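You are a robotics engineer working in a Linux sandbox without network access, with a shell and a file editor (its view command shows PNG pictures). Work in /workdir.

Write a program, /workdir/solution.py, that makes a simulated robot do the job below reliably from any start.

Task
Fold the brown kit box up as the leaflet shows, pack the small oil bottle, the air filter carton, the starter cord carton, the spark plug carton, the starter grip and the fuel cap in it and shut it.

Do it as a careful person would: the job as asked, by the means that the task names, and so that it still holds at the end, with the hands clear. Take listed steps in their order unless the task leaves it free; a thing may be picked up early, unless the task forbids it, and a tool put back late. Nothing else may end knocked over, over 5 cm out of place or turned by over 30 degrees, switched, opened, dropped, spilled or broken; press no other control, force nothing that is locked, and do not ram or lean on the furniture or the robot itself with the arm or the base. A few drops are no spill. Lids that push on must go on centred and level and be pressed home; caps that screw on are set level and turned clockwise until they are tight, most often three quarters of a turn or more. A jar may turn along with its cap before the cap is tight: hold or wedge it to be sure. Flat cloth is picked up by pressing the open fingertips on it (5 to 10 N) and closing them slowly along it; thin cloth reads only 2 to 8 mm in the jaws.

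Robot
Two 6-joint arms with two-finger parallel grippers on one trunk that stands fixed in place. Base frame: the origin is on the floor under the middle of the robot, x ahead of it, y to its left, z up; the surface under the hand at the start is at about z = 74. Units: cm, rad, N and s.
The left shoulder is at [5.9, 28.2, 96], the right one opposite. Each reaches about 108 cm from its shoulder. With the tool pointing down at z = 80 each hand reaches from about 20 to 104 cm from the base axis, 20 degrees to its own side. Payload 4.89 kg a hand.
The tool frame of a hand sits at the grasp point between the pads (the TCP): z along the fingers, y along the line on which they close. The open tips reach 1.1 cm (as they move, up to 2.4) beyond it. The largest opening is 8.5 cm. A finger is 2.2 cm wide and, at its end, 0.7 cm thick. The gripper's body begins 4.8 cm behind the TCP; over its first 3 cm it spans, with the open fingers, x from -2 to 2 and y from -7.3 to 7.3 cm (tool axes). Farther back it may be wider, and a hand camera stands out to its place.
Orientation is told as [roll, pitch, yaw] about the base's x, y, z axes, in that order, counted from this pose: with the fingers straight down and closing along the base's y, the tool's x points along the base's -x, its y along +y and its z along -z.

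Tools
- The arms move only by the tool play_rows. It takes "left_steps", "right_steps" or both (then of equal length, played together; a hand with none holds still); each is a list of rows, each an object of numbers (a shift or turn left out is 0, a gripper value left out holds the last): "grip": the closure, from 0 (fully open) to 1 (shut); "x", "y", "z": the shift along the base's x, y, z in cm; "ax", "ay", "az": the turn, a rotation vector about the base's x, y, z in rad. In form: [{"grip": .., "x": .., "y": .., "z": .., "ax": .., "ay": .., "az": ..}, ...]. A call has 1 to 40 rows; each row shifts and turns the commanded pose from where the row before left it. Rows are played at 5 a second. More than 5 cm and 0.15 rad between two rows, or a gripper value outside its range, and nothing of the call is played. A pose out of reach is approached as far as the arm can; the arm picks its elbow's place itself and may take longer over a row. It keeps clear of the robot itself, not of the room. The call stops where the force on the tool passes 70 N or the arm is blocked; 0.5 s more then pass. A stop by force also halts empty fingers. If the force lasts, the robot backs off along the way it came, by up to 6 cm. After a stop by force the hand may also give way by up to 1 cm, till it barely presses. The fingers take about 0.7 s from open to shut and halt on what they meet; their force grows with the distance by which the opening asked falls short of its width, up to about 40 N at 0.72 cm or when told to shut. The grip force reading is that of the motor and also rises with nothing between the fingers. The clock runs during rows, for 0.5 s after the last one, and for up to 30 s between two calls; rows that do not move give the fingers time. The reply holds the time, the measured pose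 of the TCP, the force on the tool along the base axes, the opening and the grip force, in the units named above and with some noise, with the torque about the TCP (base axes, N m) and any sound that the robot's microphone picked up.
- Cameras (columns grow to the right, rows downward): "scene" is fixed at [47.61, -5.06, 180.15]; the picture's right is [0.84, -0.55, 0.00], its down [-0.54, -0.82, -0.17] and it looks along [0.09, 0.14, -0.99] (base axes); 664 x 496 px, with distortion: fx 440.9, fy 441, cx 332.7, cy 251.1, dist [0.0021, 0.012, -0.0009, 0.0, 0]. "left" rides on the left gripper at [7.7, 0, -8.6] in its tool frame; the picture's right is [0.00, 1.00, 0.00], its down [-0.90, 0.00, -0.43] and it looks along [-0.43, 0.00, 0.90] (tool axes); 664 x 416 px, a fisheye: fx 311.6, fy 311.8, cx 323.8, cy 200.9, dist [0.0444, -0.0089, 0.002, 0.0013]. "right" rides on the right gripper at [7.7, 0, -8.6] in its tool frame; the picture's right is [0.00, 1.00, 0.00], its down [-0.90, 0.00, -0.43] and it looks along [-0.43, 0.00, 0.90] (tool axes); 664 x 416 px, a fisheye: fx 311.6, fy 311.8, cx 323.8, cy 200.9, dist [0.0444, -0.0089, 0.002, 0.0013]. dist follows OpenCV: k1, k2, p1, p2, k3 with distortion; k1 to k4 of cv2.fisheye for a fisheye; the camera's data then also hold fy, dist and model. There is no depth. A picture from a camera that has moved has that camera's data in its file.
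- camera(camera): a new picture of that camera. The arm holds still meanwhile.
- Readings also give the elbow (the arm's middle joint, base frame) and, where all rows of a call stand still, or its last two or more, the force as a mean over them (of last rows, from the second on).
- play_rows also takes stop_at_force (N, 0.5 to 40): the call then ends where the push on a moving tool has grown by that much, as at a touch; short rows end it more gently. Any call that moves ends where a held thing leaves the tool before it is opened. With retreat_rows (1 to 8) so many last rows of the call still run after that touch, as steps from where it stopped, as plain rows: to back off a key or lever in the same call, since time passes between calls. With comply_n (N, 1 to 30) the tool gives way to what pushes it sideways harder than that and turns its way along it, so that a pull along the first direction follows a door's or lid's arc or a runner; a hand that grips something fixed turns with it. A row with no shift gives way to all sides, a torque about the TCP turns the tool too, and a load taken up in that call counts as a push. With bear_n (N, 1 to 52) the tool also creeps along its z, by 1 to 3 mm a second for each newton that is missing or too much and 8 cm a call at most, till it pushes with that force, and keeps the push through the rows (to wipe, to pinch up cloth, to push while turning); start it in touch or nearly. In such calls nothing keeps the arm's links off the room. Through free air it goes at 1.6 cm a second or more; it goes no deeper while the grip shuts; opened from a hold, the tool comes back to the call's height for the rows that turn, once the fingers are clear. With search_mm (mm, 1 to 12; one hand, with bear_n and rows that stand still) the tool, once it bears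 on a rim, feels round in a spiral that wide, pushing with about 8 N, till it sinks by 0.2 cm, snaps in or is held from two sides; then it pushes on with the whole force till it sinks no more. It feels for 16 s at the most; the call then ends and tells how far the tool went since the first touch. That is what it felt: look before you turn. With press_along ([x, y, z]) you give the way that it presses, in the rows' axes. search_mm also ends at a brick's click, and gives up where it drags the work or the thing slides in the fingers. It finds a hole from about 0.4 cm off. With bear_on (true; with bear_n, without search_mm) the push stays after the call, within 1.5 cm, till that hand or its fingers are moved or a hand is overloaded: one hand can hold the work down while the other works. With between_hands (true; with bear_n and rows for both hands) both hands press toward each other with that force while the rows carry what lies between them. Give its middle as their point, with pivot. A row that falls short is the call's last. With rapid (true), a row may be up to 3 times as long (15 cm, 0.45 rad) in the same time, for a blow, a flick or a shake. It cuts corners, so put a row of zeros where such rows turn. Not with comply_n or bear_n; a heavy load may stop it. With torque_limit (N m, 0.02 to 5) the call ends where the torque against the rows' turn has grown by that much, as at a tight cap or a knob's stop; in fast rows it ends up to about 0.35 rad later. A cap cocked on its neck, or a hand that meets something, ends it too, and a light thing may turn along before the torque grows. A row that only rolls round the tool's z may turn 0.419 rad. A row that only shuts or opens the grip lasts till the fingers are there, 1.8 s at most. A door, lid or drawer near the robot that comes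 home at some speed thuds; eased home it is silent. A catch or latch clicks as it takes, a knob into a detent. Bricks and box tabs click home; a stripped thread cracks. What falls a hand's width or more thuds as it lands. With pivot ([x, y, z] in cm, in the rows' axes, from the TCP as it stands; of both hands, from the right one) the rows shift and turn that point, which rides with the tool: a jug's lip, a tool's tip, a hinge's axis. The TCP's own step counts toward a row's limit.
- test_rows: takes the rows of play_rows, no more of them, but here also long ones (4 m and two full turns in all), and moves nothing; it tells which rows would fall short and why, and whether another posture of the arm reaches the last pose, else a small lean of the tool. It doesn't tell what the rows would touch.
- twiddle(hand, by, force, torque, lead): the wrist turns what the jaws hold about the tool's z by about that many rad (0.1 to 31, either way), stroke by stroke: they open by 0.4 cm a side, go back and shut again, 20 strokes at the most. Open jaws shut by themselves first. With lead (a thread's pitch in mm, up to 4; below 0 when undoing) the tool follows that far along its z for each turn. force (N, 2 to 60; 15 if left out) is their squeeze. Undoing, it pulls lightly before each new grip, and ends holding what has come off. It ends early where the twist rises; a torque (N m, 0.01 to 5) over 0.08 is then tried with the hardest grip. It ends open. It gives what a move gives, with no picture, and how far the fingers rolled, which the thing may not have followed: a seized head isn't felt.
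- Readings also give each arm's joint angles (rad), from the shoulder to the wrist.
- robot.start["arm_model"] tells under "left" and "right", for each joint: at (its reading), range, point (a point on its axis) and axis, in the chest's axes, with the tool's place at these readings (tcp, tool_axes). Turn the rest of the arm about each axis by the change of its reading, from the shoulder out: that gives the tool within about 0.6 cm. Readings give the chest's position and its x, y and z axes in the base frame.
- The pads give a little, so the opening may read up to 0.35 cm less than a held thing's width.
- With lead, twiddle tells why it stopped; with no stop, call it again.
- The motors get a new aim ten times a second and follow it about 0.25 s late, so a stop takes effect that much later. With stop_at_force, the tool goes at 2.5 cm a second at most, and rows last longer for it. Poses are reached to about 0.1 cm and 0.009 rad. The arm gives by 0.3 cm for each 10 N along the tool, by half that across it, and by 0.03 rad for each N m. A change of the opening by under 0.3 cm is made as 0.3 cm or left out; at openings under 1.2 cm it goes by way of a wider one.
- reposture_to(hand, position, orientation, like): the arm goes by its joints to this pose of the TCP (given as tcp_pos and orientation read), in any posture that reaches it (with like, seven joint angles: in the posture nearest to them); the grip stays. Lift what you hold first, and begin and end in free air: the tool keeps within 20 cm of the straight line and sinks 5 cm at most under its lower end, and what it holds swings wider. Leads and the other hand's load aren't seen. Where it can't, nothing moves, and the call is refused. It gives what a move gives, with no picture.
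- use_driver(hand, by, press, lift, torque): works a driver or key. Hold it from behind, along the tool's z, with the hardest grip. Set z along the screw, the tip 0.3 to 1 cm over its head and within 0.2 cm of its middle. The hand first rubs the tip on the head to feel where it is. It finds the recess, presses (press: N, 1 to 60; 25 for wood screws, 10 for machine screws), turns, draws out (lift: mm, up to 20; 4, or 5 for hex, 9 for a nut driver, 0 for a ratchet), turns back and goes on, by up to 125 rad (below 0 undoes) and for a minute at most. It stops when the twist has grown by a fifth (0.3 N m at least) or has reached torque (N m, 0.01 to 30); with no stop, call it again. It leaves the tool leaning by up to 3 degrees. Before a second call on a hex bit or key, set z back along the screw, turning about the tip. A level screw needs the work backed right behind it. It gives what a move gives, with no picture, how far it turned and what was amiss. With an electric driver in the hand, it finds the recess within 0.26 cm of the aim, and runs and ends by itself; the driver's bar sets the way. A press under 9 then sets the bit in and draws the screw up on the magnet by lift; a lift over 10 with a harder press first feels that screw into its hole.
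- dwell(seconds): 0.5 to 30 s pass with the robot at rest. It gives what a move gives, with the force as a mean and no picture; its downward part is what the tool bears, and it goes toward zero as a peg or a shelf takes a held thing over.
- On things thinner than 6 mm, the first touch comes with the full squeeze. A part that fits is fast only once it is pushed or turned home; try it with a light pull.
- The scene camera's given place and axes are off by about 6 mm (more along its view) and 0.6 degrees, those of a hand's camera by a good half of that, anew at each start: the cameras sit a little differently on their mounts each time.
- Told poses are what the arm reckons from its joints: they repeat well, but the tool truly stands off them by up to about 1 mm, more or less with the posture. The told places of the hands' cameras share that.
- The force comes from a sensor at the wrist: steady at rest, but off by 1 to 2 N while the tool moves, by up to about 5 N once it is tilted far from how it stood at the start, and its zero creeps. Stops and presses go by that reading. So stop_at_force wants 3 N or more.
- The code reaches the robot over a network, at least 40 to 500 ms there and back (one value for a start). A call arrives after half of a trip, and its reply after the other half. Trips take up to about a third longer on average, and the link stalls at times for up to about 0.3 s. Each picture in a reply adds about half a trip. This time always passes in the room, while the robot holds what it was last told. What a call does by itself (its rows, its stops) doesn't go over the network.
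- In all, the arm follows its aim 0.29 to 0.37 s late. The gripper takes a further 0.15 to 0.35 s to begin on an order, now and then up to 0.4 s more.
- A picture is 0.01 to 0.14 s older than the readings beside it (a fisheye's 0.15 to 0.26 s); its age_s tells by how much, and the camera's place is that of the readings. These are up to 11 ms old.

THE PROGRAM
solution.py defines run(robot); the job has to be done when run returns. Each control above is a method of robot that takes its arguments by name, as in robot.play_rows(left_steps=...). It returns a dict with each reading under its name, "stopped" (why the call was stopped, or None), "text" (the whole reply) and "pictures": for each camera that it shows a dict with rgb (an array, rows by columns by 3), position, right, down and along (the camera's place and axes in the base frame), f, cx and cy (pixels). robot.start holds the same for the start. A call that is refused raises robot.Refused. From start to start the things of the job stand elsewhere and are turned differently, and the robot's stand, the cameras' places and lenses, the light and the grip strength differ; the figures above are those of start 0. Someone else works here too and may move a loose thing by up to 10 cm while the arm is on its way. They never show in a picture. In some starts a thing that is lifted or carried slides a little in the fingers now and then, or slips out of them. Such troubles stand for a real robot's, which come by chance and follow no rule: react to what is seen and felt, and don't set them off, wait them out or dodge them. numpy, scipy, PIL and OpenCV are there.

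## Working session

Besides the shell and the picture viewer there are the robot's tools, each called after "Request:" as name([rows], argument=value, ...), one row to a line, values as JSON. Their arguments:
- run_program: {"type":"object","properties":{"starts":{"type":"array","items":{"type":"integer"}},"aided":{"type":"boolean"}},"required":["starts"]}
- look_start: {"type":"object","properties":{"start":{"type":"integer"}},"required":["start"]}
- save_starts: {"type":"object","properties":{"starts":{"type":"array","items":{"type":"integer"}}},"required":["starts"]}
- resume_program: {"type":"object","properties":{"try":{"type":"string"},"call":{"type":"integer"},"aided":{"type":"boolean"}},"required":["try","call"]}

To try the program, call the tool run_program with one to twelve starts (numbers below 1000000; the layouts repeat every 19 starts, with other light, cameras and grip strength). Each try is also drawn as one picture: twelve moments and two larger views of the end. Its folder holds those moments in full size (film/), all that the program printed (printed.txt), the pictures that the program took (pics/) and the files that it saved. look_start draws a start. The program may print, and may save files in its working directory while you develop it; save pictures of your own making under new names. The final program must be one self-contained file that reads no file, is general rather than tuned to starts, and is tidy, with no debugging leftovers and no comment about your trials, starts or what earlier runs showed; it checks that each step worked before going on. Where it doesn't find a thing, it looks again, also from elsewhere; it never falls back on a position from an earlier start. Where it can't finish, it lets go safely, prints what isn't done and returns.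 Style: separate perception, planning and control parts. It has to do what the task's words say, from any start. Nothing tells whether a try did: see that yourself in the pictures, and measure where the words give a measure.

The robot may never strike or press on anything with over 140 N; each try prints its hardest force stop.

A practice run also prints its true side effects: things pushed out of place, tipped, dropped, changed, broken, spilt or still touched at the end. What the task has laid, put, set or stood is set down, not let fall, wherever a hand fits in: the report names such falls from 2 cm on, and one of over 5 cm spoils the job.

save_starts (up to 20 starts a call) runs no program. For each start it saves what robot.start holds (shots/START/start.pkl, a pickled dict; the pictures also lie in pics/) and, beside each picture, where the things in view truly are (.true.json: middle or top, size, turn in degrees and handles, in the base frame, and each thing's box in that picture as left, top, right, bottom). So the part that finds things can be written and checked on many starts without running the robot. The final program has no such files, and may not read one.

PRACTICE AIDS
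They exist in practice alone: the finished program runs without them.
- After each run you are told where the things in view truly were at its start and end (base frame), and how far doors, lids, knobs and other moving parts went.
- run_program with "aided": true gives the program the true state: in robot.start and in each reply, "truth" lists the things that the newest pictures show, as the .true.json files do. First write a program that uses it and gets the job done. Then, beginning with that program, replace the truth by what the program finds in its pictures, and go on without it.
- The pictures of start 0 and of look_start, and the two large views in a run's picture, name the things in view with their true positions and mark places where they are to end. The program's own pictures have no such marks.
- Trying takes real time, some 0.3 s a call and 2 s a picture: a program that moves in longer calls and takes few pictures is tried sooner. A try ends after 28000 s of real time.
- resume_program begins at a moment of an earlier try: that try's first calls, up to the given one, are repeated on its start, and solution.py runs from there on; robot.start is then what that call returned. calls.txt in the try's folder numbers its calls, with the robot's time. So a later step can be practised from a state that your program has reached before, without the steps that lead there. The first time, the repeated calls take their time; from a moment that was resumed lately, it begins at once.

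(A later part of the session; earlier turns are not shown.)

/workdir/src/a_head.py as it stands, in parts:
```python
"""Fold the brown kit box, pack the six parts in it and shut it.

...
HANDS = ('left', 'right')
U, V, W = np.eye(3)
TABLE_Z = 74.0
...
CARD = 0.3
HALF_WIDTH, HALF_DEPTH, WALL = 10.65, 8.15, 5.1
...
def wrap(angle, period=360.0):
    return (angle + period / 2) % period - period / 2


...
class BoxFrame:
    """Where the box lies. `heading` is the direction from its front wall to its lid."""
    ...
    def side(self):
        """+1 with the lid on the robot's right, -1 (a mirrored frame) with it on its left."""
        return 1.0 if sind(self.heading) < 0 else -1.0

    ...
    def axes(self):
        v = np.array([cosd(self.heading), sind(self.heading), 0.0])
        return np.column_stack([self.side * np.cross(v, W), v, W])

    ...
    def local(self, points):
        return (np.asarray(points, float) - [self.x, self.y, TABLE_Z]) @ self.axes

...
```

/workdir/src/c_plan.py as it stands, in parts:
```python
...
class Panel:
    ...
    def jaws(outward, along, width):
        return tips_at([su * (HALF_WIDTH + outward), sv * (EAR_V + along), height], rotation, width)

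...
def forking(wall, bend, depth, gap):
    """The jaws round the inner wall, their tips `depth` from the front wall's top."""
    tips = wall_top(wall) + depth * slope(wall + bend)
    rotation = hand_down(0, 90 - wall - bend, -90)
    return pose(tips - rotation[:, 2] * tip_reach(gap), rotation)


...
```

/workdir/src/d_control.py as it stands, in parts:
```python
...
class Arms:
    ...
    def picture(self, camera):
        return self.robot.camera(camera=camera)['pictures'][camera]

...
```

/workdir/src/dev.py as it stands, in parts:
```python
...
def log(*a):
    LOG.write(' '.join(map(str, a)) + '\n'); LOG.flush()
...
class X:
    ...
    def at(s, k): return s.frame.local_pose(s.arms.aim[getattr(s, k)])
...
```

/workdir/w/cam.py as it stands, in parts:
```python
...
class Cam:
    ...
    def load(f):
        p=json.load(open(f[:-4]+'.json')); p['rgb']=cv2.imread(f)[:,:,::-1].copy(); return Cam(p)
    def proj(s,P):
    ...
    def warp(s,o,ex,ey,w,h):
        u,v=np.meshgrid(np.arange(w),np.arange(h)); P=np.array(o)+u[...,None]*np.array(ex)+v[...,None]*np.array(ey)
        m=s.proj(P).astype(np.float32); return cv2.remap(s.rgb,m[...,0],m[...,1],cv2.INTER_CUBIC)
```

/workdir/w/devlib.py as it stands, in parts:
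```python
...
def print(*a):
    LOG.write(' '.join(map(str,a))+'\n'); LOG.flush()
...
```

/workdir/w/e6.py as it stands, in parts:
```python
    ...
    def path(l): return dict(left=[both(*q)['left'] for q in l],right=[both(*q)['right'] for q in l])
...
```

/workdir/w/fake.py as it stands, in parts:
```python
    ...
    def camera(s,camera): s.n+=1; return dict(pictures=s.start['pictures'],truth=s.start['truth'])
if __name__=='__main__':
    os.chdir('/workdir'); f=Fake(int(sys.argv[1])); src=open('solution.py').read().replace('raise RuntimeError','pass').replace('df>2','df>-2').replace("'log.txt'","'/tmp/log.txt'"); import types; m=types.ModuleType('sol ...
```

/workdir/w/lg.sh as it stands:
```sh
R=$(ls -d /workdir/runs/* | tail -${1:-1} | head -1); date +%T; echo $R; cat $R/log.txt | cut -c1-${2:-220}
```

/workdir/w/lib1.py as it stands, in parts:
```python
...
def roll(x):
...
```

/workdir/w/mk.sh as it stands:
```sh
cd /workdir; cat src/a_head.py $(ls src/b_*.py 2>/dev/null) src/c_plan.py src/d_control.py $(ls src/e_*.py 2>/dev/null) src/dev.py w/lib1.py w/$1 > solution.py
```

```bash
cd /workdir; ls runs | tail -12; sh w/lg.sh 12 150; for r in $(ls -d runs/* | tail -12); do echo $r $(grep goal $r/log.txt | cut -c1-200); done
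```

```text
039_start0
039_start10
039_start12
039_start15
039_start16
039_start17
039_start2
039_start3
039_start5
039_start6
039_start7
039_start9
08:57:38
/workdir/runs/039_start0
/workdir/runs/039_start0
#1  2s L(-4.0,-20.2,38.0) F(0,0,-0) g8.5/0 R(24.2,18.7,38.0) F(1,1,-1) g8.5/0 box=(68.6, 5.3, 74.1, -144.0, 0)
#2  shot left 
#3  shot right 
#4  6s L(-16.9,-20.8,36.0) F(0,0,0) g8.5/0 R(20.7,31.0,35.9) F(-0,-0,-1) g8.5/0 
#5  shot left 
#6  shot right 
#7  12s L(-11.0,-12.7,35.9) F(-0,0,0) g8.5/0 R(14.8,22.9,35.9) F(-0,-0,-0) g8.5/0 
#8  shot left 
#9  shot right 
#10  15s L(-4.5,-17.4,29.9) F(0,1,0) g0.0/32 R(21.3,18.2,30.0) F(-0,1,-0) g0.0/32 
#11 down 18s L(-0.1,-4.8,2.6) F(-1,-1,6) g0.0/33 R(-0.0,20.8,2.6) F(3,-1,6) g0.0/32 
#12 goal [ 62.6   4.  -90. ] 22s L(2.6,-6.4,2.6) F(-2,-2,9) g0.0/33 R(17.8,14.5,2.6) F(-3,3,5) g0.0/32 box=(65.2, 4.3, 74.1, -155.0, 0)
#13 up 23s L(-0.1,-4.9,12.0) F(0,-0,1) g0.0/32 R(-0.0,20.9,11.9) F(0,0,-2) g0.0/31 box=(65.1, 4.3, 74.1, -155.0, 0)
#14 cal0 25s L(4.0,-12.1,24.0) F(0,1,-0) g8.5/0 R(3.9,22.0,24.0) F(-1,-0,-1) g8.5/0 
#15  shot left 
#16  shot right 
#17 cal1 29s L(-0.0,-14.1,22.0) F(0,0,-0) g8.5/0 R(-0.0,27.1,21.9) F(0,0,-0) g8.5/0 
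#18  shot left 
#19  shot right 
#20 cal2 35s L(-0.0,-12.1,19.9) F(-0,0,0) g8.5/0 R(0.0,24.0,19.8) F(0,-0,0) g8.5/0 
#21  shot left 
#22  shot right 
#23  38s L(0.5,-18.1,25.9) F(0,1,-0) g8.5/0 R(0.5,26.1,25.9) F(0,-0,-0) g8.5/0 
#24  42s L(-5.7,-38.9,11.9) F(0,0,0) g8.5/0 R(3.9,27.0,11.8) F(-1,1,0) g8.5/0 
#25  shot left 
#26  shot right 
#27  43s L(-5.7,-38.9,25.9) F(0,0,-0) g8.5/0 R(3.9,27.0,25.8) F(-0,-1,-0) g8.5/0 
#28  47s L(3.8,-32.1,11.9) F(0,0,0) g8.5/0 R(1.1,44.7,11.9) F(-0,-0,-0) g8.5/0 
#29  shot left 
#30  shot right 
#31  49s L(3.9,-32.1,25.9) F(0,0,-0) g8.5/0 R(1.1,44.7,25.9) F(1,0,-0) g8.5/0 
#32  52s L(-13.2,-26.8,11.9) F(-0,0,0) g8.5/0 R(10.2,17.3,11.9) F(-0,-0,0) g8.5/0 
#33  shot left 
#34  shot right 
#35  54s L(-13.2,-26.7,25.9) F(0,-0,-0) g8.5/0 R(10.2,17.3,25.8) F(1,-0,-0) g8.5/0 
runs/039_start0 #12 goal [ 62.6 4. -90. ] 22s L(2.6,-6.4,2.6) F(-2,-2,9) g0.0/33 R(17.8,14.5,2.6) F(-3,3,5) g0.0/32 box=(65.2, 4.3, 74.1, -155.0, 0)
runs/039_start10 #12 goal [ 56.2 4. 270. ] 21s L(2.7,7.7,2.7) F(-2,-4,7) g0.0/32 R(-9.0,30.8,2.6) F(2,-1,7) g0.0/34 llw=1 box=(58.7, 6.9, 74.1, 169.0, 0)
runs/039_start12 #12 goal [ 49.9 4. -90. ] 25s L(8.0,6.9,2.6) F(-2,-4,8) g0.0/30 R(14.7,31.7,2.6) F(-2,-1,8) g0.0/32 box=(52.4, 7.0, 74.1, -175.0, 0)
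runs/039_start15 #12 goal [ 49.2 4. -90. ] 21s L(3.4,-12.6,2.6) F(-1,1,7) g0.0/14 R(8.8,12.7,2.6) F(-1,4,10) g0.0/15 box=(51.0, 2.0, 74.1, -172.0, 0)
runs/039_start16 #12 goal [68.1 -4. 90. ] 26s L(-3.1,23.8,2.6) F(3,-1,8) g0.0/19 R(6.3,-0.2,2.6) F(-3,-2,6) g0.0/20 box=(71.4, -4.8, 74.1, 13.0, 0)
runs/039_start17 #12 goal [ 68.3 4. -90. ] 22s L(1.8,-15.9,2.6) F(-1,1,5) g0.0/28 R(8.7,9.1,2.6) F(-2,4,6) g0.0/21 box=(69.7, 1.3, 74.2, -173.0, 0)
runs/039_start2 #12 goal [ 60.2 4. 270. ] 23s L(3.0,6.2,2.7) F(-2,-3,5) g0.0/19 R(-11.7,27.4,2.6) F(3,-1,7) g0.0/19 box=(63.6, 6.8, 74.1, 163.0, 0)
runs/039_start3 #12 goal [ 57.8 4. 270. ] 20s L(6.6,-7.8,2.7) F(-3,-0,6) g0.0/16 R(4.4,17.7,2.6) F(-2,2,5) g0.0/16 box=(60.0, 3.0, 74.1, 178.0, 0)
runs/039_start5 #12 goal [ 48.6 4. 270. ] 22s L(7.1,-5.1,2.6) F(-3,-2,5) g0.0/19 R(1.4,20.0,2.7) F(-1,3,9) g0.0/26 box=(52.0, 3.5, 74.1, 171.0, 0)
runs/039_start6 #12 goal [53.8 -4. 90. ] 25s L(9.5,24.9,2.6) F(-1,-1,4) g0.0/19 R(5.9,-0.7,2.6) F(0,-3,6) g0.0/18 box=(55.9, -5.3, 74.1, -4.0, 0)
runs/039_start7 #12 goal [ 53.9 4. 270. ] 24s L(3.0,9.5,2.6) F(-0,-4,7) g0.0/18 R(-5.9,33.6,2.6) F(1,-1,9) g0.0/16 llw=1 box=(56.8, 7.8, 74.1, 170.0, 0)
runs/039_start9 #12 goal [ 69.9 4. -90. ] 25s L(4.9,-6.4,2.6) F(-3,-1,7) g0.0/24 R(9.7,18.8,2.7) F(-2,3,6) g0.0/24 box=(71.7, 3.7, 74.1, -174.0, 0)
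```

```bash
cd /workdir && cat > w/data.py <<'E'
import pickle,glob,numpy as np,cv2,sys
sys.path.insert(0,'/workdir/w')
from cam import Cam
def shots(i,run='039'): return pickle.load(open(f'/workdir/runs/{run}_start{i}/shots.pkl','rb'))
IDS=[0,2,3,5,6,7,9,10,12,15,16,17]
def grid(ims,n,f='w/r.png',s=1):
    ims=[cv2.resize(i,None,fx=s,fy=s,interpolation=cv2.INTER_AREA) for i in ims]
    while len(ims)%n: ims.append(ims[0]*0)
    cv2.imwrite(f,np.vstack([np.hstack(ims[k:k+n]) for k in range(0,len(ims),n)])[:,:,::-1])
E
python - <<'E'
import sys; sys.path.insert(0,'w')
from data import *
S=shots(9); print([ (s['tag'],s['hand']) for s in S][:3], S[0]['pic'].keys())
grid([s['pic']['rgb'] for s in S[:12]],3,s=.72)
E
```

```text
[('survey0', 'left'), ('survey0', 'right'), ('survey1', 'left')] dict_keys(['position', 'right', 'down', 'along', 'f', 'cx', 'cy', 'fy', 'dist', 'model', 'age_s', 'rgb'])
```

View /workdir/w/r.png

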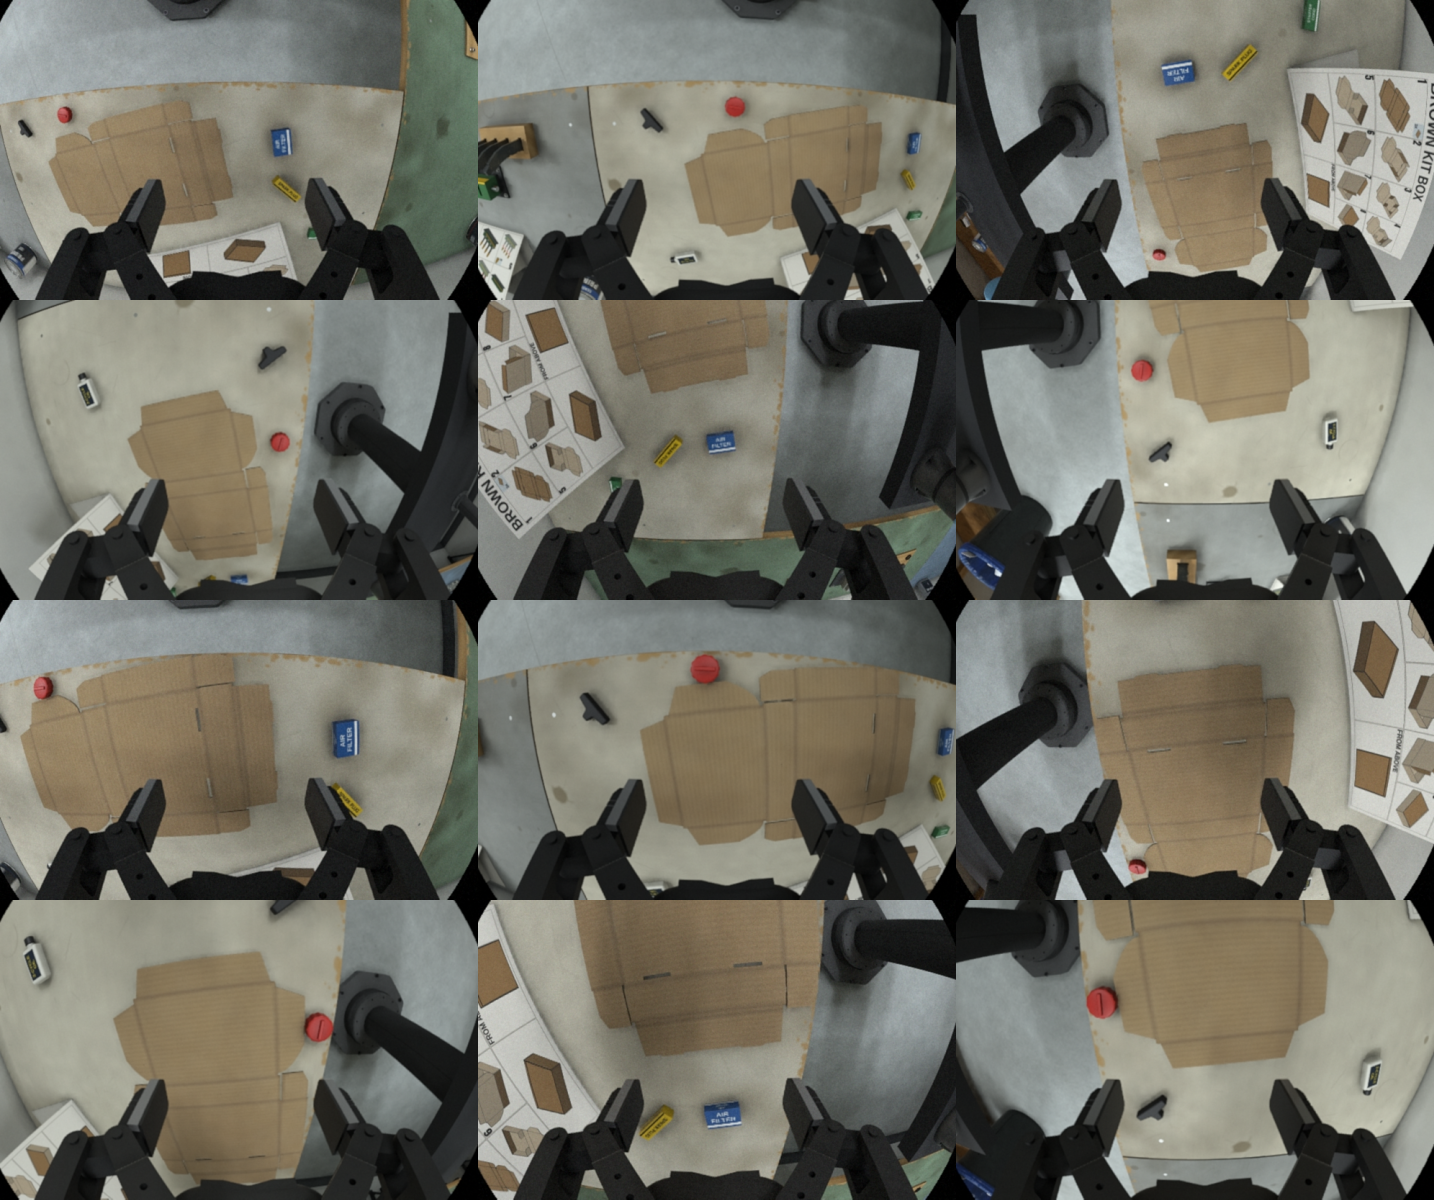

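```bash
cd /workdir && python - <<'E'
import sys; sys.path.insert(0,'w')
from data import *
ims=[]
for i in IDS:
    S=shots(i); st=[];W=[]
    for s in S[:6]:
        c=Cam(s['pic']); u,v=np.meshgrid(np.arange(375),np.arange(250)); P=np.stack([125-v*.4,75-u*.4,u*0+74.],-1)
        m=c.proj(P).astype(np.float32); im=cv2.remap(c.rgb,m[...,0],m[...,1],cv2.INTER_LINEAR)
        ok=(m[...,0]>0)&(m[...,0]<663)&(m[...,1]>0)&((m[...,1]<245))
        st.append(im);W.append(ok/(np.linalg.norm(P-c.pos,axis=-1)))
    k=np.argmax(W,0); o=np.take_along_axis(np.array(st),k[None,...,None],0)[0]*(np.max(W,0)>0)[...,None]; o=o.astype(np.uint8).copy()
    cv2.putText(o,str(i),(5,20),0,.7,(255,255,0),2); ims.append(o)
grid(ims,4)
E
```

```text
(no output)
```

View /workdir/w/r.png

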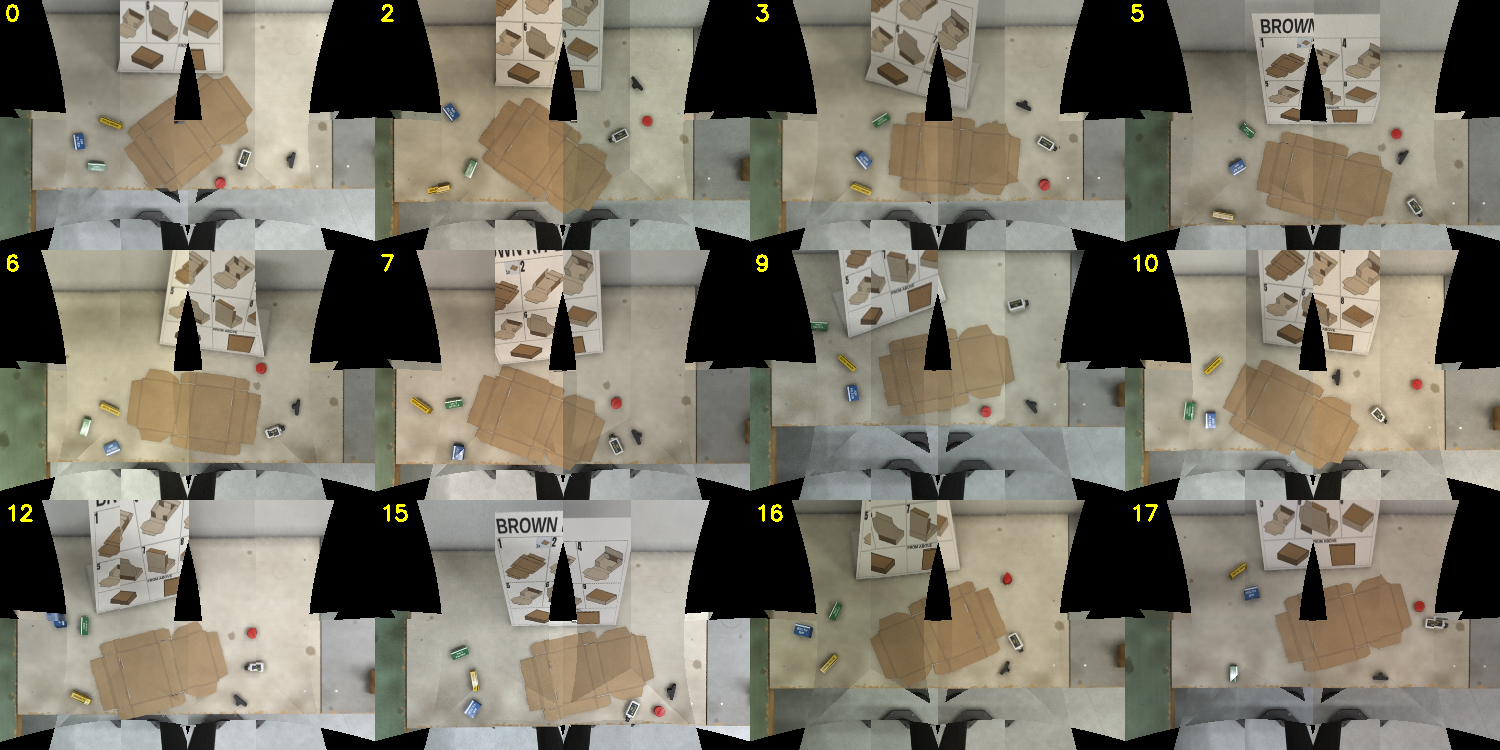

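```bash
cd /workdir && python - <<'E'
import sys; sys.path.insert(0,'w')
from data import *
ims=[]
names=['air filter carton','starter cord carton','spark plug carton','small oil bottle','starter grip','fuel cap']
for n in names:
  for i in IDS[:10]:
    s=[s for s in shots(i) if s['tag']==n][0]; c=Cam(s['pic']); t=s['truth'][n]; a=np.radians(t['yaw']); ex=np.array([np.cos(a),np.sin(a),0]); ey=np.array([np.sin(a),-np.cos(a),0])
    k=.07; o=np.array(t['centre'][:2]+[t['foot_top_z'][1]])-ex*5.25-ey*4.2
    im=c.warp(o,ex*k,ey*k,150,120); cv2.drawMarker(im,(75,60),(255,0,255),0,6); ims.append(im)
grid(ims,10)
E
```

```text
(no output)
```

View /workdir/w/r.png

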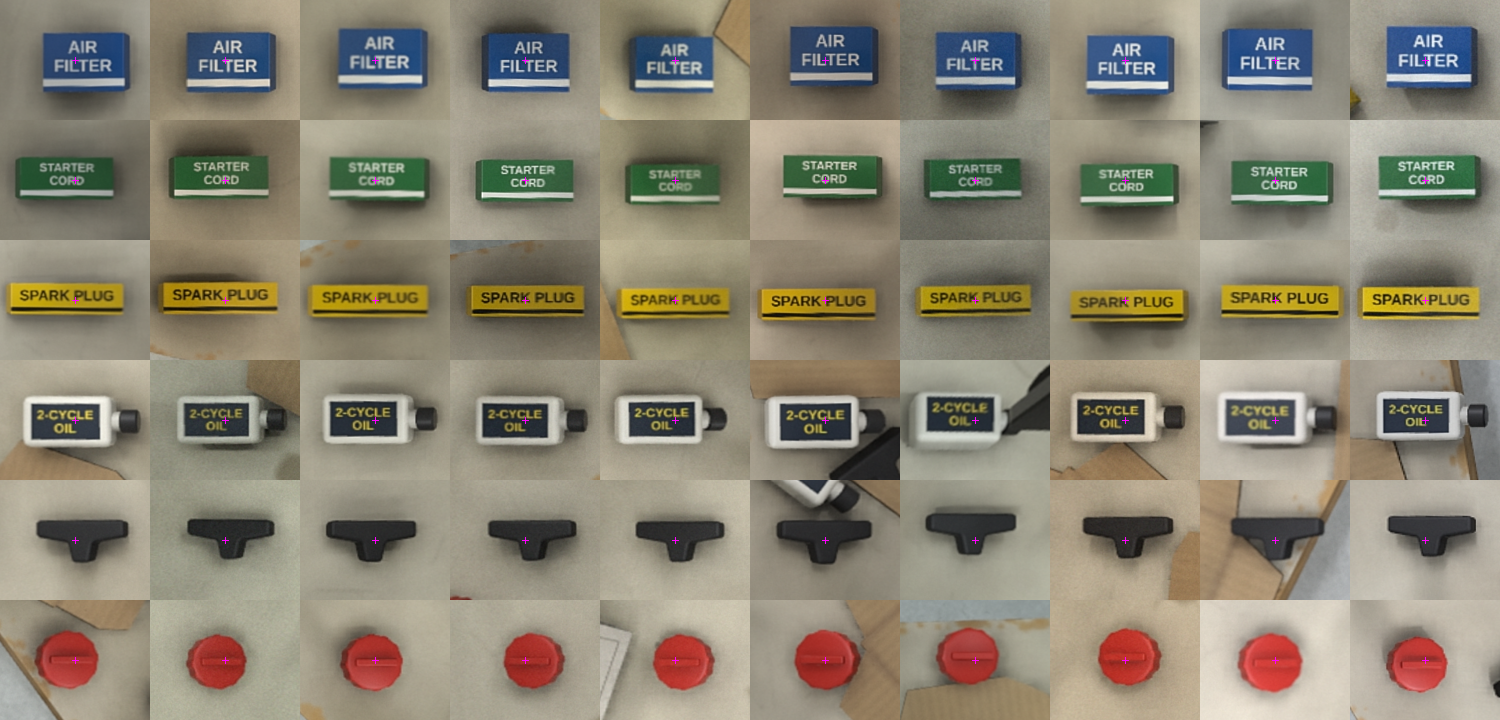

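```bash
cd /workdir && python - <<'E'
import sys; sys.path.insert(0,'w')
from data import *
A=[]
for i in IDS:
    S=shots(i)
    for h in ('left','right'):
        st=np.array([s['pic']['rgb'].mean(2) for s in S if s['hand']==h and s['tag'][:3] not in ('sur',)]); m=np.percentile(st,60,axis=0)
        A.append(m<.55*np.median(m[:240,100:560]))
    p=S[0]['pic']; T=S[0]['tool']; print(i,p['f'],p['cx'],p['cy'],p['rgb'].shape,np.round((np.array(p['position'])-T[:3,3])@T[:3,:3],2),np.round(np.array(p['along'])@T[:3,:3],3))
f=np.mean(A,0); im=np.dstack([f*255,(f>0)*120,f*0]).astype(np.uint8).copy()
for x in range(0,664,50): cv2.line(im,(x,0),(x,415),(70,70,160)); cv2.putText(im,str(x),(x,12),0,.4,(255,255,255))
for y in range(0,416,50): cv2.line(im,(0,y),(663,y),(70,70,160)); cv2.putText(im,str(y),(0,y),0,.4,(255,255,255))
grid([im],1)
E
```

```text
0 311.6 323.8 200.9 (416, 664, 3) [ 7.62  0.04 -8.65] [-0.43   0.     0.903]
2 311.6 323.8 200.9 (416, 664, 3) [ 7.65  0.03 -8.63] [-0.43  -0.     0.903]
3 311.6 323.8 200.9 (416, 664, 3) [ 7.68 -0.04 -8.62] [-0.429 -0.002  0.904]
5 311.6 323.8 200.9 (416, 664, 3) [ 7.74 -0.01 -8.62] [-0.43  -0.     0.903]
6 311.6 323.8 200.9 (416, 664, 3) [ 7.6   0.01 -8.32] [-0.431 -0.     0.903]
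7 311.6 323.8 200.9 (416, 664, 3) [ 7.7  -0.01 -8.6 ] [-0.432  0.001  0.902]
9 311.6 323.8 200.9 (416, 664, 3) [ 7.66  0.01 -8.62] [-0.431 -0.002  0.902]
10 311.6 323.8 200.9 (416, 664, 3) [ 7.71  0.03 -8.62] [-0.431 -0.     0.902]
12 311.6 323.8 200.9 (416, 664, 3) [ 7.65 -0.01 -8.62] [-0.429  0.001  0.903]
15 311.6 323.8 200.9 (416, 664, 3) [ 7.7  -0.03 -8.61] [-0.429 -0.001  0.903]
16 311.6 323.8 200.9 (416, 664, 3) [ 7.64  0.03 -8.66] [-0.428 -0.001  0.904]
17 311.6 323.8 200.9 (416, 664, 3) [ 7.71  0.07 -8.62] [-0.432 -0.003  0.902]
```

View /workdir/w/r.png

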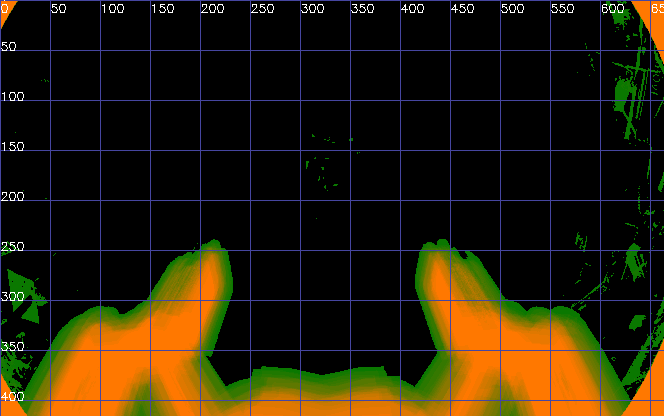

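```bash
cd /workdir && cat > src/b_see.py <<'E'

# ----------------------------------------------------------------------------
# Perception: views, the table and the box
# ----------------------------------------------------------------------------

class View:
    """A picture from a hand's camera, taken with open jaws.

    `mount` is shared by all views of one camera: the shift (cm) and turn (rad)
    by which the camera sits off its told place, in its own axes.
    """
    CLEAR_OF_JAWS = np.array([[1.2, -0.8], [1.2, 0.31], [0.59, 0.29], [0.43, 0.09], [0.30, 0.09], [0.26, 0.29], [0.33, 0.50]])

    def __init__(self, picture, mount):
        self.mount = mount
        self.told_place = np.array(picture['position'], float)
        self.told_axes = np.array([picture['right'], picture['down'], picture['along']], float).T
        self.focal, self.centre = np.array([picture['f'], picture['fy']]), np.array([picture['cx'], picture['cy']])
        self.distortion = np.array(picture['dist'][:4], float)
        self.rgb = np.asarray(picture['rgb'], np.float32)
        soft = cv2.GaussianBlur(self.rgb, (0, 0), 0.8) + 8
        self.warmth = np.log(soft[..., 0] / soft[..., 2])
        self.usable = self._usable()

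    def _usable(self):
        outline = np.vstack([self.CLEAR_OF_JAWS, self.CLEAR_OF_JAWS[::-1] * [-1, 1]]) * self.focal + self.centre
        mask = cv2.fillPoly(np.zeros(self.warmth.shape, np.float32), [outline.astype(np.int32)], 1.0)
        rows, columns = np.indices(mask.shape)
        mask[np.hypot(columns - self.centre[0], rows - self.centre[1]) > 1.05 * self.focal[0]] = 0
        return mask

    @property
    def place(self):
        return self.told_place + self.told_axes @ self.mount[:3]

    def pixels(self, points, mount=None):
        mount = self.mount if mount is None else mount
        seen = ((points - self.told_place) @ self.told_axes - mount[:3]) @ Rotation.from_rotvec(mount[3:]).as_matrix()
        off_axis = np.hypot(seen[..., 0], seen[..., 1]) + 1e-9
        angle = np.minimum(np.arctan2(off_axis, seen[..., 2]), 1.5)
        radius = angle * np.polyval(np.r_[self.distortion[::-1], 1.0], angle ** 2)
        return seen[..., :2] * (radius / off_axis)[..., None] * self.focal + self.centre

    def sample(self, image, points):
        """The image's values at a 2-D array of points, and which of them are in sight."""
        where = self.pixels(points).astype(np.float32)
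        values = cv2.remap(image, where, None, cv2.INTER_LINEAR, borderMode=cv2.BORDER_REPLICATE)
        return values, cv2.remap(self.usable, where, None, cv2.INTER_LINEAR) > 0.99


def level_grid(low, high, step, height):
    """Points on a level plane; x grows along the columns and y along the rows."""
    x, y = np.meshgrid(np.arange(low[0], high[0], step), np.arange(low[1], high[1], step))
    return np.dstack([x, y, np.full(x.shape, TABLE_Z + height)])


def find_table_edge(views):
    """The x at which the table begins: there the grey floor gives way to its warmer top."""
    grid = level_grid((20, -50), (75, 50), 0.25, 0.0)
    rises = []
    for view in views:
        warmth, seen = view.sample(view.warmth, grid)
        warmth = cv2.blur(warmth, (5, 9))
        rise = np.roll(warmth, -6, 1) - np.roll(warmth, 6, 1)
        rises.append(np.where(ndimage.minimum_filter(seen, 17, mode='constant'), rise, np.nan)[::8])
    rises = np.vstack(rises)
    known = np.isfinite(rises).sum(0) >= 20
    profile = np.nanpercentile(rises[:, known], 40, axis=0)
    if profile.max() < 0.04:
        return None
    columns = grid[0, known, 0]
    near = (abs(columns - columns[profile.argmax()]) < 2.5) & (profile > profile.max() / 2)
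    return float(np.average(columns[near], weights=profile[near]))


class Outline:
    """Outer edges of the box, given for u > 0 from the front to the lid, with the card on their inner side."""
    SPACING = 0.8

    def __init__(self, edges, height):
        points, normals = [], []
        for start, end in np.array(edges, float):
            length = np.linalg.norm(end - start)
            count = max(1, int(length / self.SPACING))
            points += [start + (end - start) * (k + 0.5) / count for k in range(count)]
            normals += [np.array([end[1] - start[1], start[0] - end[0]]) / length] * count
        self.height = height
        self.points, self.normals = (np.c_[np.vstack([half, np.array(half) * [-1, 1]]), np.zeros(2 * len(half))]
                                     for half in (points, normals))

    def seen_from(self, view, frame):
        """Points of the silhouette in the box frame: the foot of a face that looks at the camera, else its top."""
        facing = np.sum((frame.local(view.place) - self.points) * self.normals, axis=1) > 0
        return self.points + np.outer(np.where(facing, 0.0, self.height), W)


FRONT_EDGES = [((0, -18.9), (3.7, -18.9)), ((7.9, -18.9), (9.6, -18.9)), ((10.08, -18.4), (10.3, -14.8))]
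SIDE_EDGES = [((11.6, -13.55), (14.1, -13.55)), ((15.55, -11.2), (15.55, -8.4)), ((15.75, -7.4), (15.75, 7.4)),
              ((15.55, 8.4), (15.55, 11.2)), ((14.1, 13.55), (12.3, 13.55))]
LID_EDGES = [((14.4, 19.0), (14.4, 25.7)), ((14.0, 26.24), (10.9, 27.35)), ((9.5, 29.25), (8.65, 32.2)), ((8.1, 32.7), (0, 32.7))]
WALL_EDGES = [((0, -8.3), (9.8, -8.3)), ((10.8, -7.2), (10.8, 7.2))]
BLANK = Outline(FRONT_EDGES + SIDE_EDGES + LID_EDGES, CARD)
FLAT_LID = Outline(LID_EDGES, CARD)
TRAY = Outline(WALL_EDGES, WALL + CARD / 2)
SHUT_BOX = Outline(WALL_EDGES + [((9.8, 8.3), (0, 8.3))], WALL + CARD / 2)


def search_box(views, outline, low, high, headings):
    """The rough place between two corners at which the outline best parts card from table."""
    step, reach = 0.5, 36.0
    grid = level_grid(np.subtract(low, reach), np.add(high, reach), step, outline.height)
    total, weight = np.zeros(grid.shape[:2], np.float32), np.full(grid.shape[:2], 0.5, np.float32)
    for view in views:
        warmth, seen = view.sample(view.warmth, grid)
        seen = seen.astype(np.float32)
        around = cv2.GaussianBlur(warmth * seen, (0, 0), 5) / (cv2.GaussianBlur(seen, (0, 0), 5) + 1e-6)
        total += np.clip(warmth - around, -0.08, 0.08) * seen
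        weight += seen
    best = (-np.inf, None)
    for angle in headings:
        kernel = np.zeros((int(2 * reach / step) + 1,) * 2, np.float32)
        for offset in (-1.2, -0.6, 0.6, 1.2):
            spots = BoxFrame(reach, reach, angle).points(outline.points + offset * outline.normals) / step
            np.add.at(kernel, tuple(np.round(spots[:, 1::-1]).astype(int).T), -np.sign(offset))
        _, score, _, (column, row) = cv2.minMaxLoc(cv2.matchTemplate(total / weight, kernel, cv2.TM_CCORR))
        if score > best[0]:
            best = (score, BoxFrame(low[0] + column * step, low[1] + row * step, angle))
    return best[1]


def edge_offsets(view, frame, outline, span):
    """How far outside each outline point the card ends (nan where it doesn't within `span`), and which are in sight."""
    points, step = outline.seen_from(view, frame), 0.04
    across = np.arange(-span - 0.6, span + 0.601, step)
    along = np.cross(W, outline.normals)
    profile, in_sight = 0.0, True
    for shift in (-0.3, -0.1, 0.1, 0.3):
        line = (points + shift * along)[:, None] + across[:, None] * outline.normals[:, None]
        warmth, seen = view.sample(view.warmth, frame.points(line))
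        profile, in_sight = profile + warmth / 4, in_sight & seen.all(1)
    margin, rows = int(0.6 / step), np.arange(len(points))
    fall = -ndimage.gaussian_filter1d(profile, 0.15 / step, axis=1, order=1)
    peak = fall[:, margin:-margin].argmax(1) + margin
    level = ndimage.uniform_filter1d(profile, 7, axis=1)
    drop = level[rows, peak - 11] - level[rows, peak + 11]
    found = in_sight & (drop > 0.09) & (peak > margin) & (peak < len(across) - margin - 1)
    return np.where(found, across[peak], np.nan), in_sight


@dataclass
class Sighting:
    """Views in which the box lay at one place."""
    views: list
    outlines: tuple
    frame: BoxFrame


def fit_box(sightings, calibrate=False):
    """Sharpens the sightings' frames on the card's edges; `calibrate` also corrects the cameras' mounts."""
    mounts = list({id(view.mount): view.mount for sighting in sightings for view in sighting.views}.values()) if calibrate else []
    spread = np.tile([0.35, 0.35, 0.35, 0.007, 0.007, 0.007], len(mounts))
    for span in (1.6, 0.8, 0.45, 0.35):
        edges = [(index, view, _edge_lines(view, sighting.frame, outline, span))
                 for index, sighting in enumerate(sightings) for view in sighting.views for outline in sighting.outlines]
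        start = np.array([(sighting.frame.x, sighting.frame.y, sighting.frame.heading) for sighting in sightings]).ravel()

        def misfit(values):
            frames = [BoxFrame(*row) for row in values[:start.size].reshape(-1, 3)]
            trial = dict(zip(map(id, mounts), values[start.size:].reshape(-1, 6)))
            errors = [np.sum((view.pixels(frames[index].points(points), trial.get(id(view.mount))) - found) * normals, axis=1)
                      for index, view, (points, found, normals) in edges]
            return np.concatenate(errors + [0.05 * (values[:start.size] - start), values[start.size:] / spread])

        values = least_squares(misfit, np.concatenate([start] + mounts), x_scale=np.r_[np.ones(start.size), spread],
                               loss='soft_l1' if span > 1 else 'cauchy', f_scale=max(1.0, 2 * span), max_nfev=25).x
        for sighting, row in zip(sightings, values[:start.size].reshape(-1, 3)):
            sighting.frame = BoxFrame(*row)
        for mount, row in zip(mounts, values[start.size:].reshape(-1, 6)):
            mount[:] = row


def _edge_lines(view, frame, outline, span):
    """Outline points whose edge was found, with the edge's place and normal in the picture."""
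    offsets = edge_offsets(view, frame, outline, span)[0]
    found = np.isfinite(offsets)
    points, normals = outline.seen_from(view, frame)[found], outline.normals[found]
    edge = points + offsets[found, None] * normals
    where = view.pixels(frame.points(edge))
    along = view.pixels(frame.points(edge + 0.1 * np.cross(W, normals))) - where
    return points, where, along[:, ::-1] * [1, -1] / np.linalg.norm(along, axis=1, keepdims=True)


def support(views, frame, outline, tolerance=0.3):
    """The share of the outline's points in sight at which the card does end."""
    results = [edge_offsets(view, frame, outline, tolerance + 0.1) for view in views]
    found, in_sight = (sum(np.sum(flags) for flags in column) for column in zip(*((np.isfinite(o), s) for o, s in results)))
    return found / max(in_sight, 0.4 * len(outline.points))
E
cat > w/p1.py <<'E'
import sys,time; sys.path.insert(0,'w')
from data import *
exec(open('src/a_head.py').read()+open('src/b_see.py').read())
np.set_printoptions(precision=2,suppress=True,linewidth=200)
CEN={'lid':(0,20.9),'inner wall':None}
def tf(s):
    b=s['truth']['brown kit box']; return BoxFrame(b['centre'][0],b['centre'][1],b['yaw']+90)
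def err(f,t): return np.array([f.x-t.x,f.y-t.y,wrap(f.heading-t.heading)])
if __name__=='__main__':
  R=[]
  for i in IDS:
    S=shots(i); M={h:np.zeros(6) for h in HANDS}; Vs=[View(s['pic'],M[s['hand']]) for s in S[:12]]
    t0=time.time(); e=find_table_edge(Vs[:6]); f=search_box(Vs[:6],BLANK,(40,-30),(95,30),range(0,360,3)); t1=time.time()
    a=Sighting(Vs[:6],(BLANK,),f); fit_box([a],True); t2=time.time(); M1={h:M[h].copy() for h in M}
    b=Sighting(Vs[6:],(BLANK,),search_box(Vs[6:8],BLANK,(f.x-15,f.y-20),(f.x+10,f.y+20),np.arange(-45,46,3)+f.heading)); fit_box([b]); f2=b.frame
    fit_box([a,b],True)
    print(i,f'edge {e:.1f} t {t1-t0:.1f} {t2-t1:.1f}',err(f,tf(S[0])),err(a.frame,tf(S[0])),err(f2,tf(S[6])),err(b.frame,tf(S[6])),'sup %.2f %.2f'%(support(a.views,a.frame,BLANK),support(b.views,b.frame,BLANK)),'dM',np.array([abs(M[h]-M1[h])[:3].max() for h in M]),M['left']*[1,1,1,57,57,57])
    R+=[edge_offsets(v,b.frame,BLANK,.35)[0] for v in b.views]
  r=np.nanmedian(R,0); n=len(r)//2; print(np.round((r[:n]+r[n:])/2,2)); print(np.nanstd(np.array(R)-r))
E
python w/p1.py
```

```text
0 edge 49.2 t 0.4 0.3 [-0.1  0.2  0. ] [-0.   -0.05  0.23] [ 0.11 -0.09  0.26] [ 0.07 -0.1   0.28] sup 0.98 0.98 dM [0.22 0.1 ] [-0.19  0.37 -0.05 -0.49  0.14  0.11]
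2 edge 44.6 t 0.3 0.2 [-0.2 -0.3  2. ] [ 0.02 -0.05  0.37] [ 0.09 -0.03  0.12] [ 0.09 -0.02  0.12] sup 0.98 0.98 dM [0.1  0.06] [-0.17  0.24  0.17 -0.17  0.05  0.24]
3 edge 44.4 t 0.3 0.3 [-0.3 -0.4 -1. ] [-0.11 -0.28 -0.08] [-0.05 -0.26 -0.24] [-0.06 -0.25 -0.22] sup 1.00 0.97 dM [0.14 0.09] [-0.02  0.1   0.19 -0.08  0.14 -0.23]
5 edge 35.0 t 0.3 0.3 [-0.1 -0.2  1. ] [-0.02 -0.09 -0.12] [-0.05 -0.1   0.27] [-0.04 -0.08  0.27] sup 0.98 0.97 dM [0.12 0.12] [ 0.1  -0.22 -0.51 -0.26  0.01 -0.06]
6 edge 39.8 t 0.3 0.2 [ 0.2  0.1 -1. ] [-0.04  0.03  0.21] [-0.12  0.08  0.4 ] [-0.1   0.08  0.38] sup 1.00 0.93 dM [0.22 0.14] [ 0.3  -0.01 -1.16 -0.17 -0.04 -0.03]
7 edge 39.1 t 0.3 0.2 [-0.4 -0.3 -1. ] [-0.09 -0.11  0.51] [ 0.02 -0.16  0.66] [ 0.02 -0.14  0.6 ] sup 0.99 0.92 dM [0.09 0.26] [ 0.09  0.29  0.03 -0.24  0.37 -0.31]
9 edge 54.6 t 0.3 0.2 [0.1 0.1 1. ] [ 0.04 -0.12 -0.42] [ 0.08 -0.1   0.42] [ 0.05 -0.09  0.42] sup 1.00 0.91 dM [0.1  0.15] [-0.14  0.04 -0.81 -0.08  0.1   0.36]
10 edge 44.6 t 0.3 0.3 [-0.2 -0.2  0. ] [ 0.03 -0.07  0.44] [ 0.04 -0.09 -0.44] [ 0.02 -0.07 -0.39] sup 0.97 0.97 dM [0.17 0.06] [-0.32  0.05 -0.33 -0.05 -0.05  0.03]
12 edge 39.1 t 0.3 0.3 [-0.4  0.3  0. ] [ 0.05 -0.01 -0.19] [ 0.03 -0.1  -0.25] [ 0.01 -0.1  -0.27] sup 0.96 0.94 dM [0.09 0.24] [ 0.    0.18  0.6  -0.15 -0.14 -0.11]
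15 edge 34.5 t 0.3 0.3 [-0.2 -0.3  0. ] [-0.04 -0.12  0.52] [-0.07 -0.08  0.09] [-0.09 -0.08  0.1 ] sup 1.00 0.96 dM [0.09 0.1 ] [ 0.17  0.07  0.52 -0.28 -0.03  0.04]
16 edge 49.5 t 0.3 0.2 [-0.1  0.  -1. ] [-0.09  0.15  0.41] [ 0.01  0.16 -0.14] [-0.    0.15 -0.19] sup 1.00 0.99 dM [0.05 0.14] [ 0.01 -0.09 -0.07 -0.03 -0.19  0.05]
17 edge 49.7 t 0.3 0.2 [ 0.2 -0.2 -1. ] [ 0.1  -0.19 -0.01] [ 0.04 -0.17 -0.05] [ 0.02 -0.16 -0.06] sup 1.00 0.99 dM [0.07 0.12] [-0.14 -0.12 -0.61 -0.21  0.28  0.38]
[ 0.01  0.01  0.01  0.01  0.01  0.01  0.01  0.01  0.01  0.01  0.29  0.29  0.29  0.01  0.01  0.01 -0.01  0.01 -0.01  0.01  0.01  0.01  0.01  0.01 -0.01 -0.01 -0.01 -0.01 -0.01 -0.01 -0.01 -0.01 -0.01
 -0.04 -0.06 -0.05 -0.05  0.01  0.01  0.05  0.05  0.05  0.05  0.05  0.05  0.05  0.05  0.05  0.07  0.09  0.13 -0.03 -0.01 -0.01 -0.01 -0.01 -0.01 -0.01  0.    0.01  0.01  0.01  0.01  0.01]
0.05261375793140509
```

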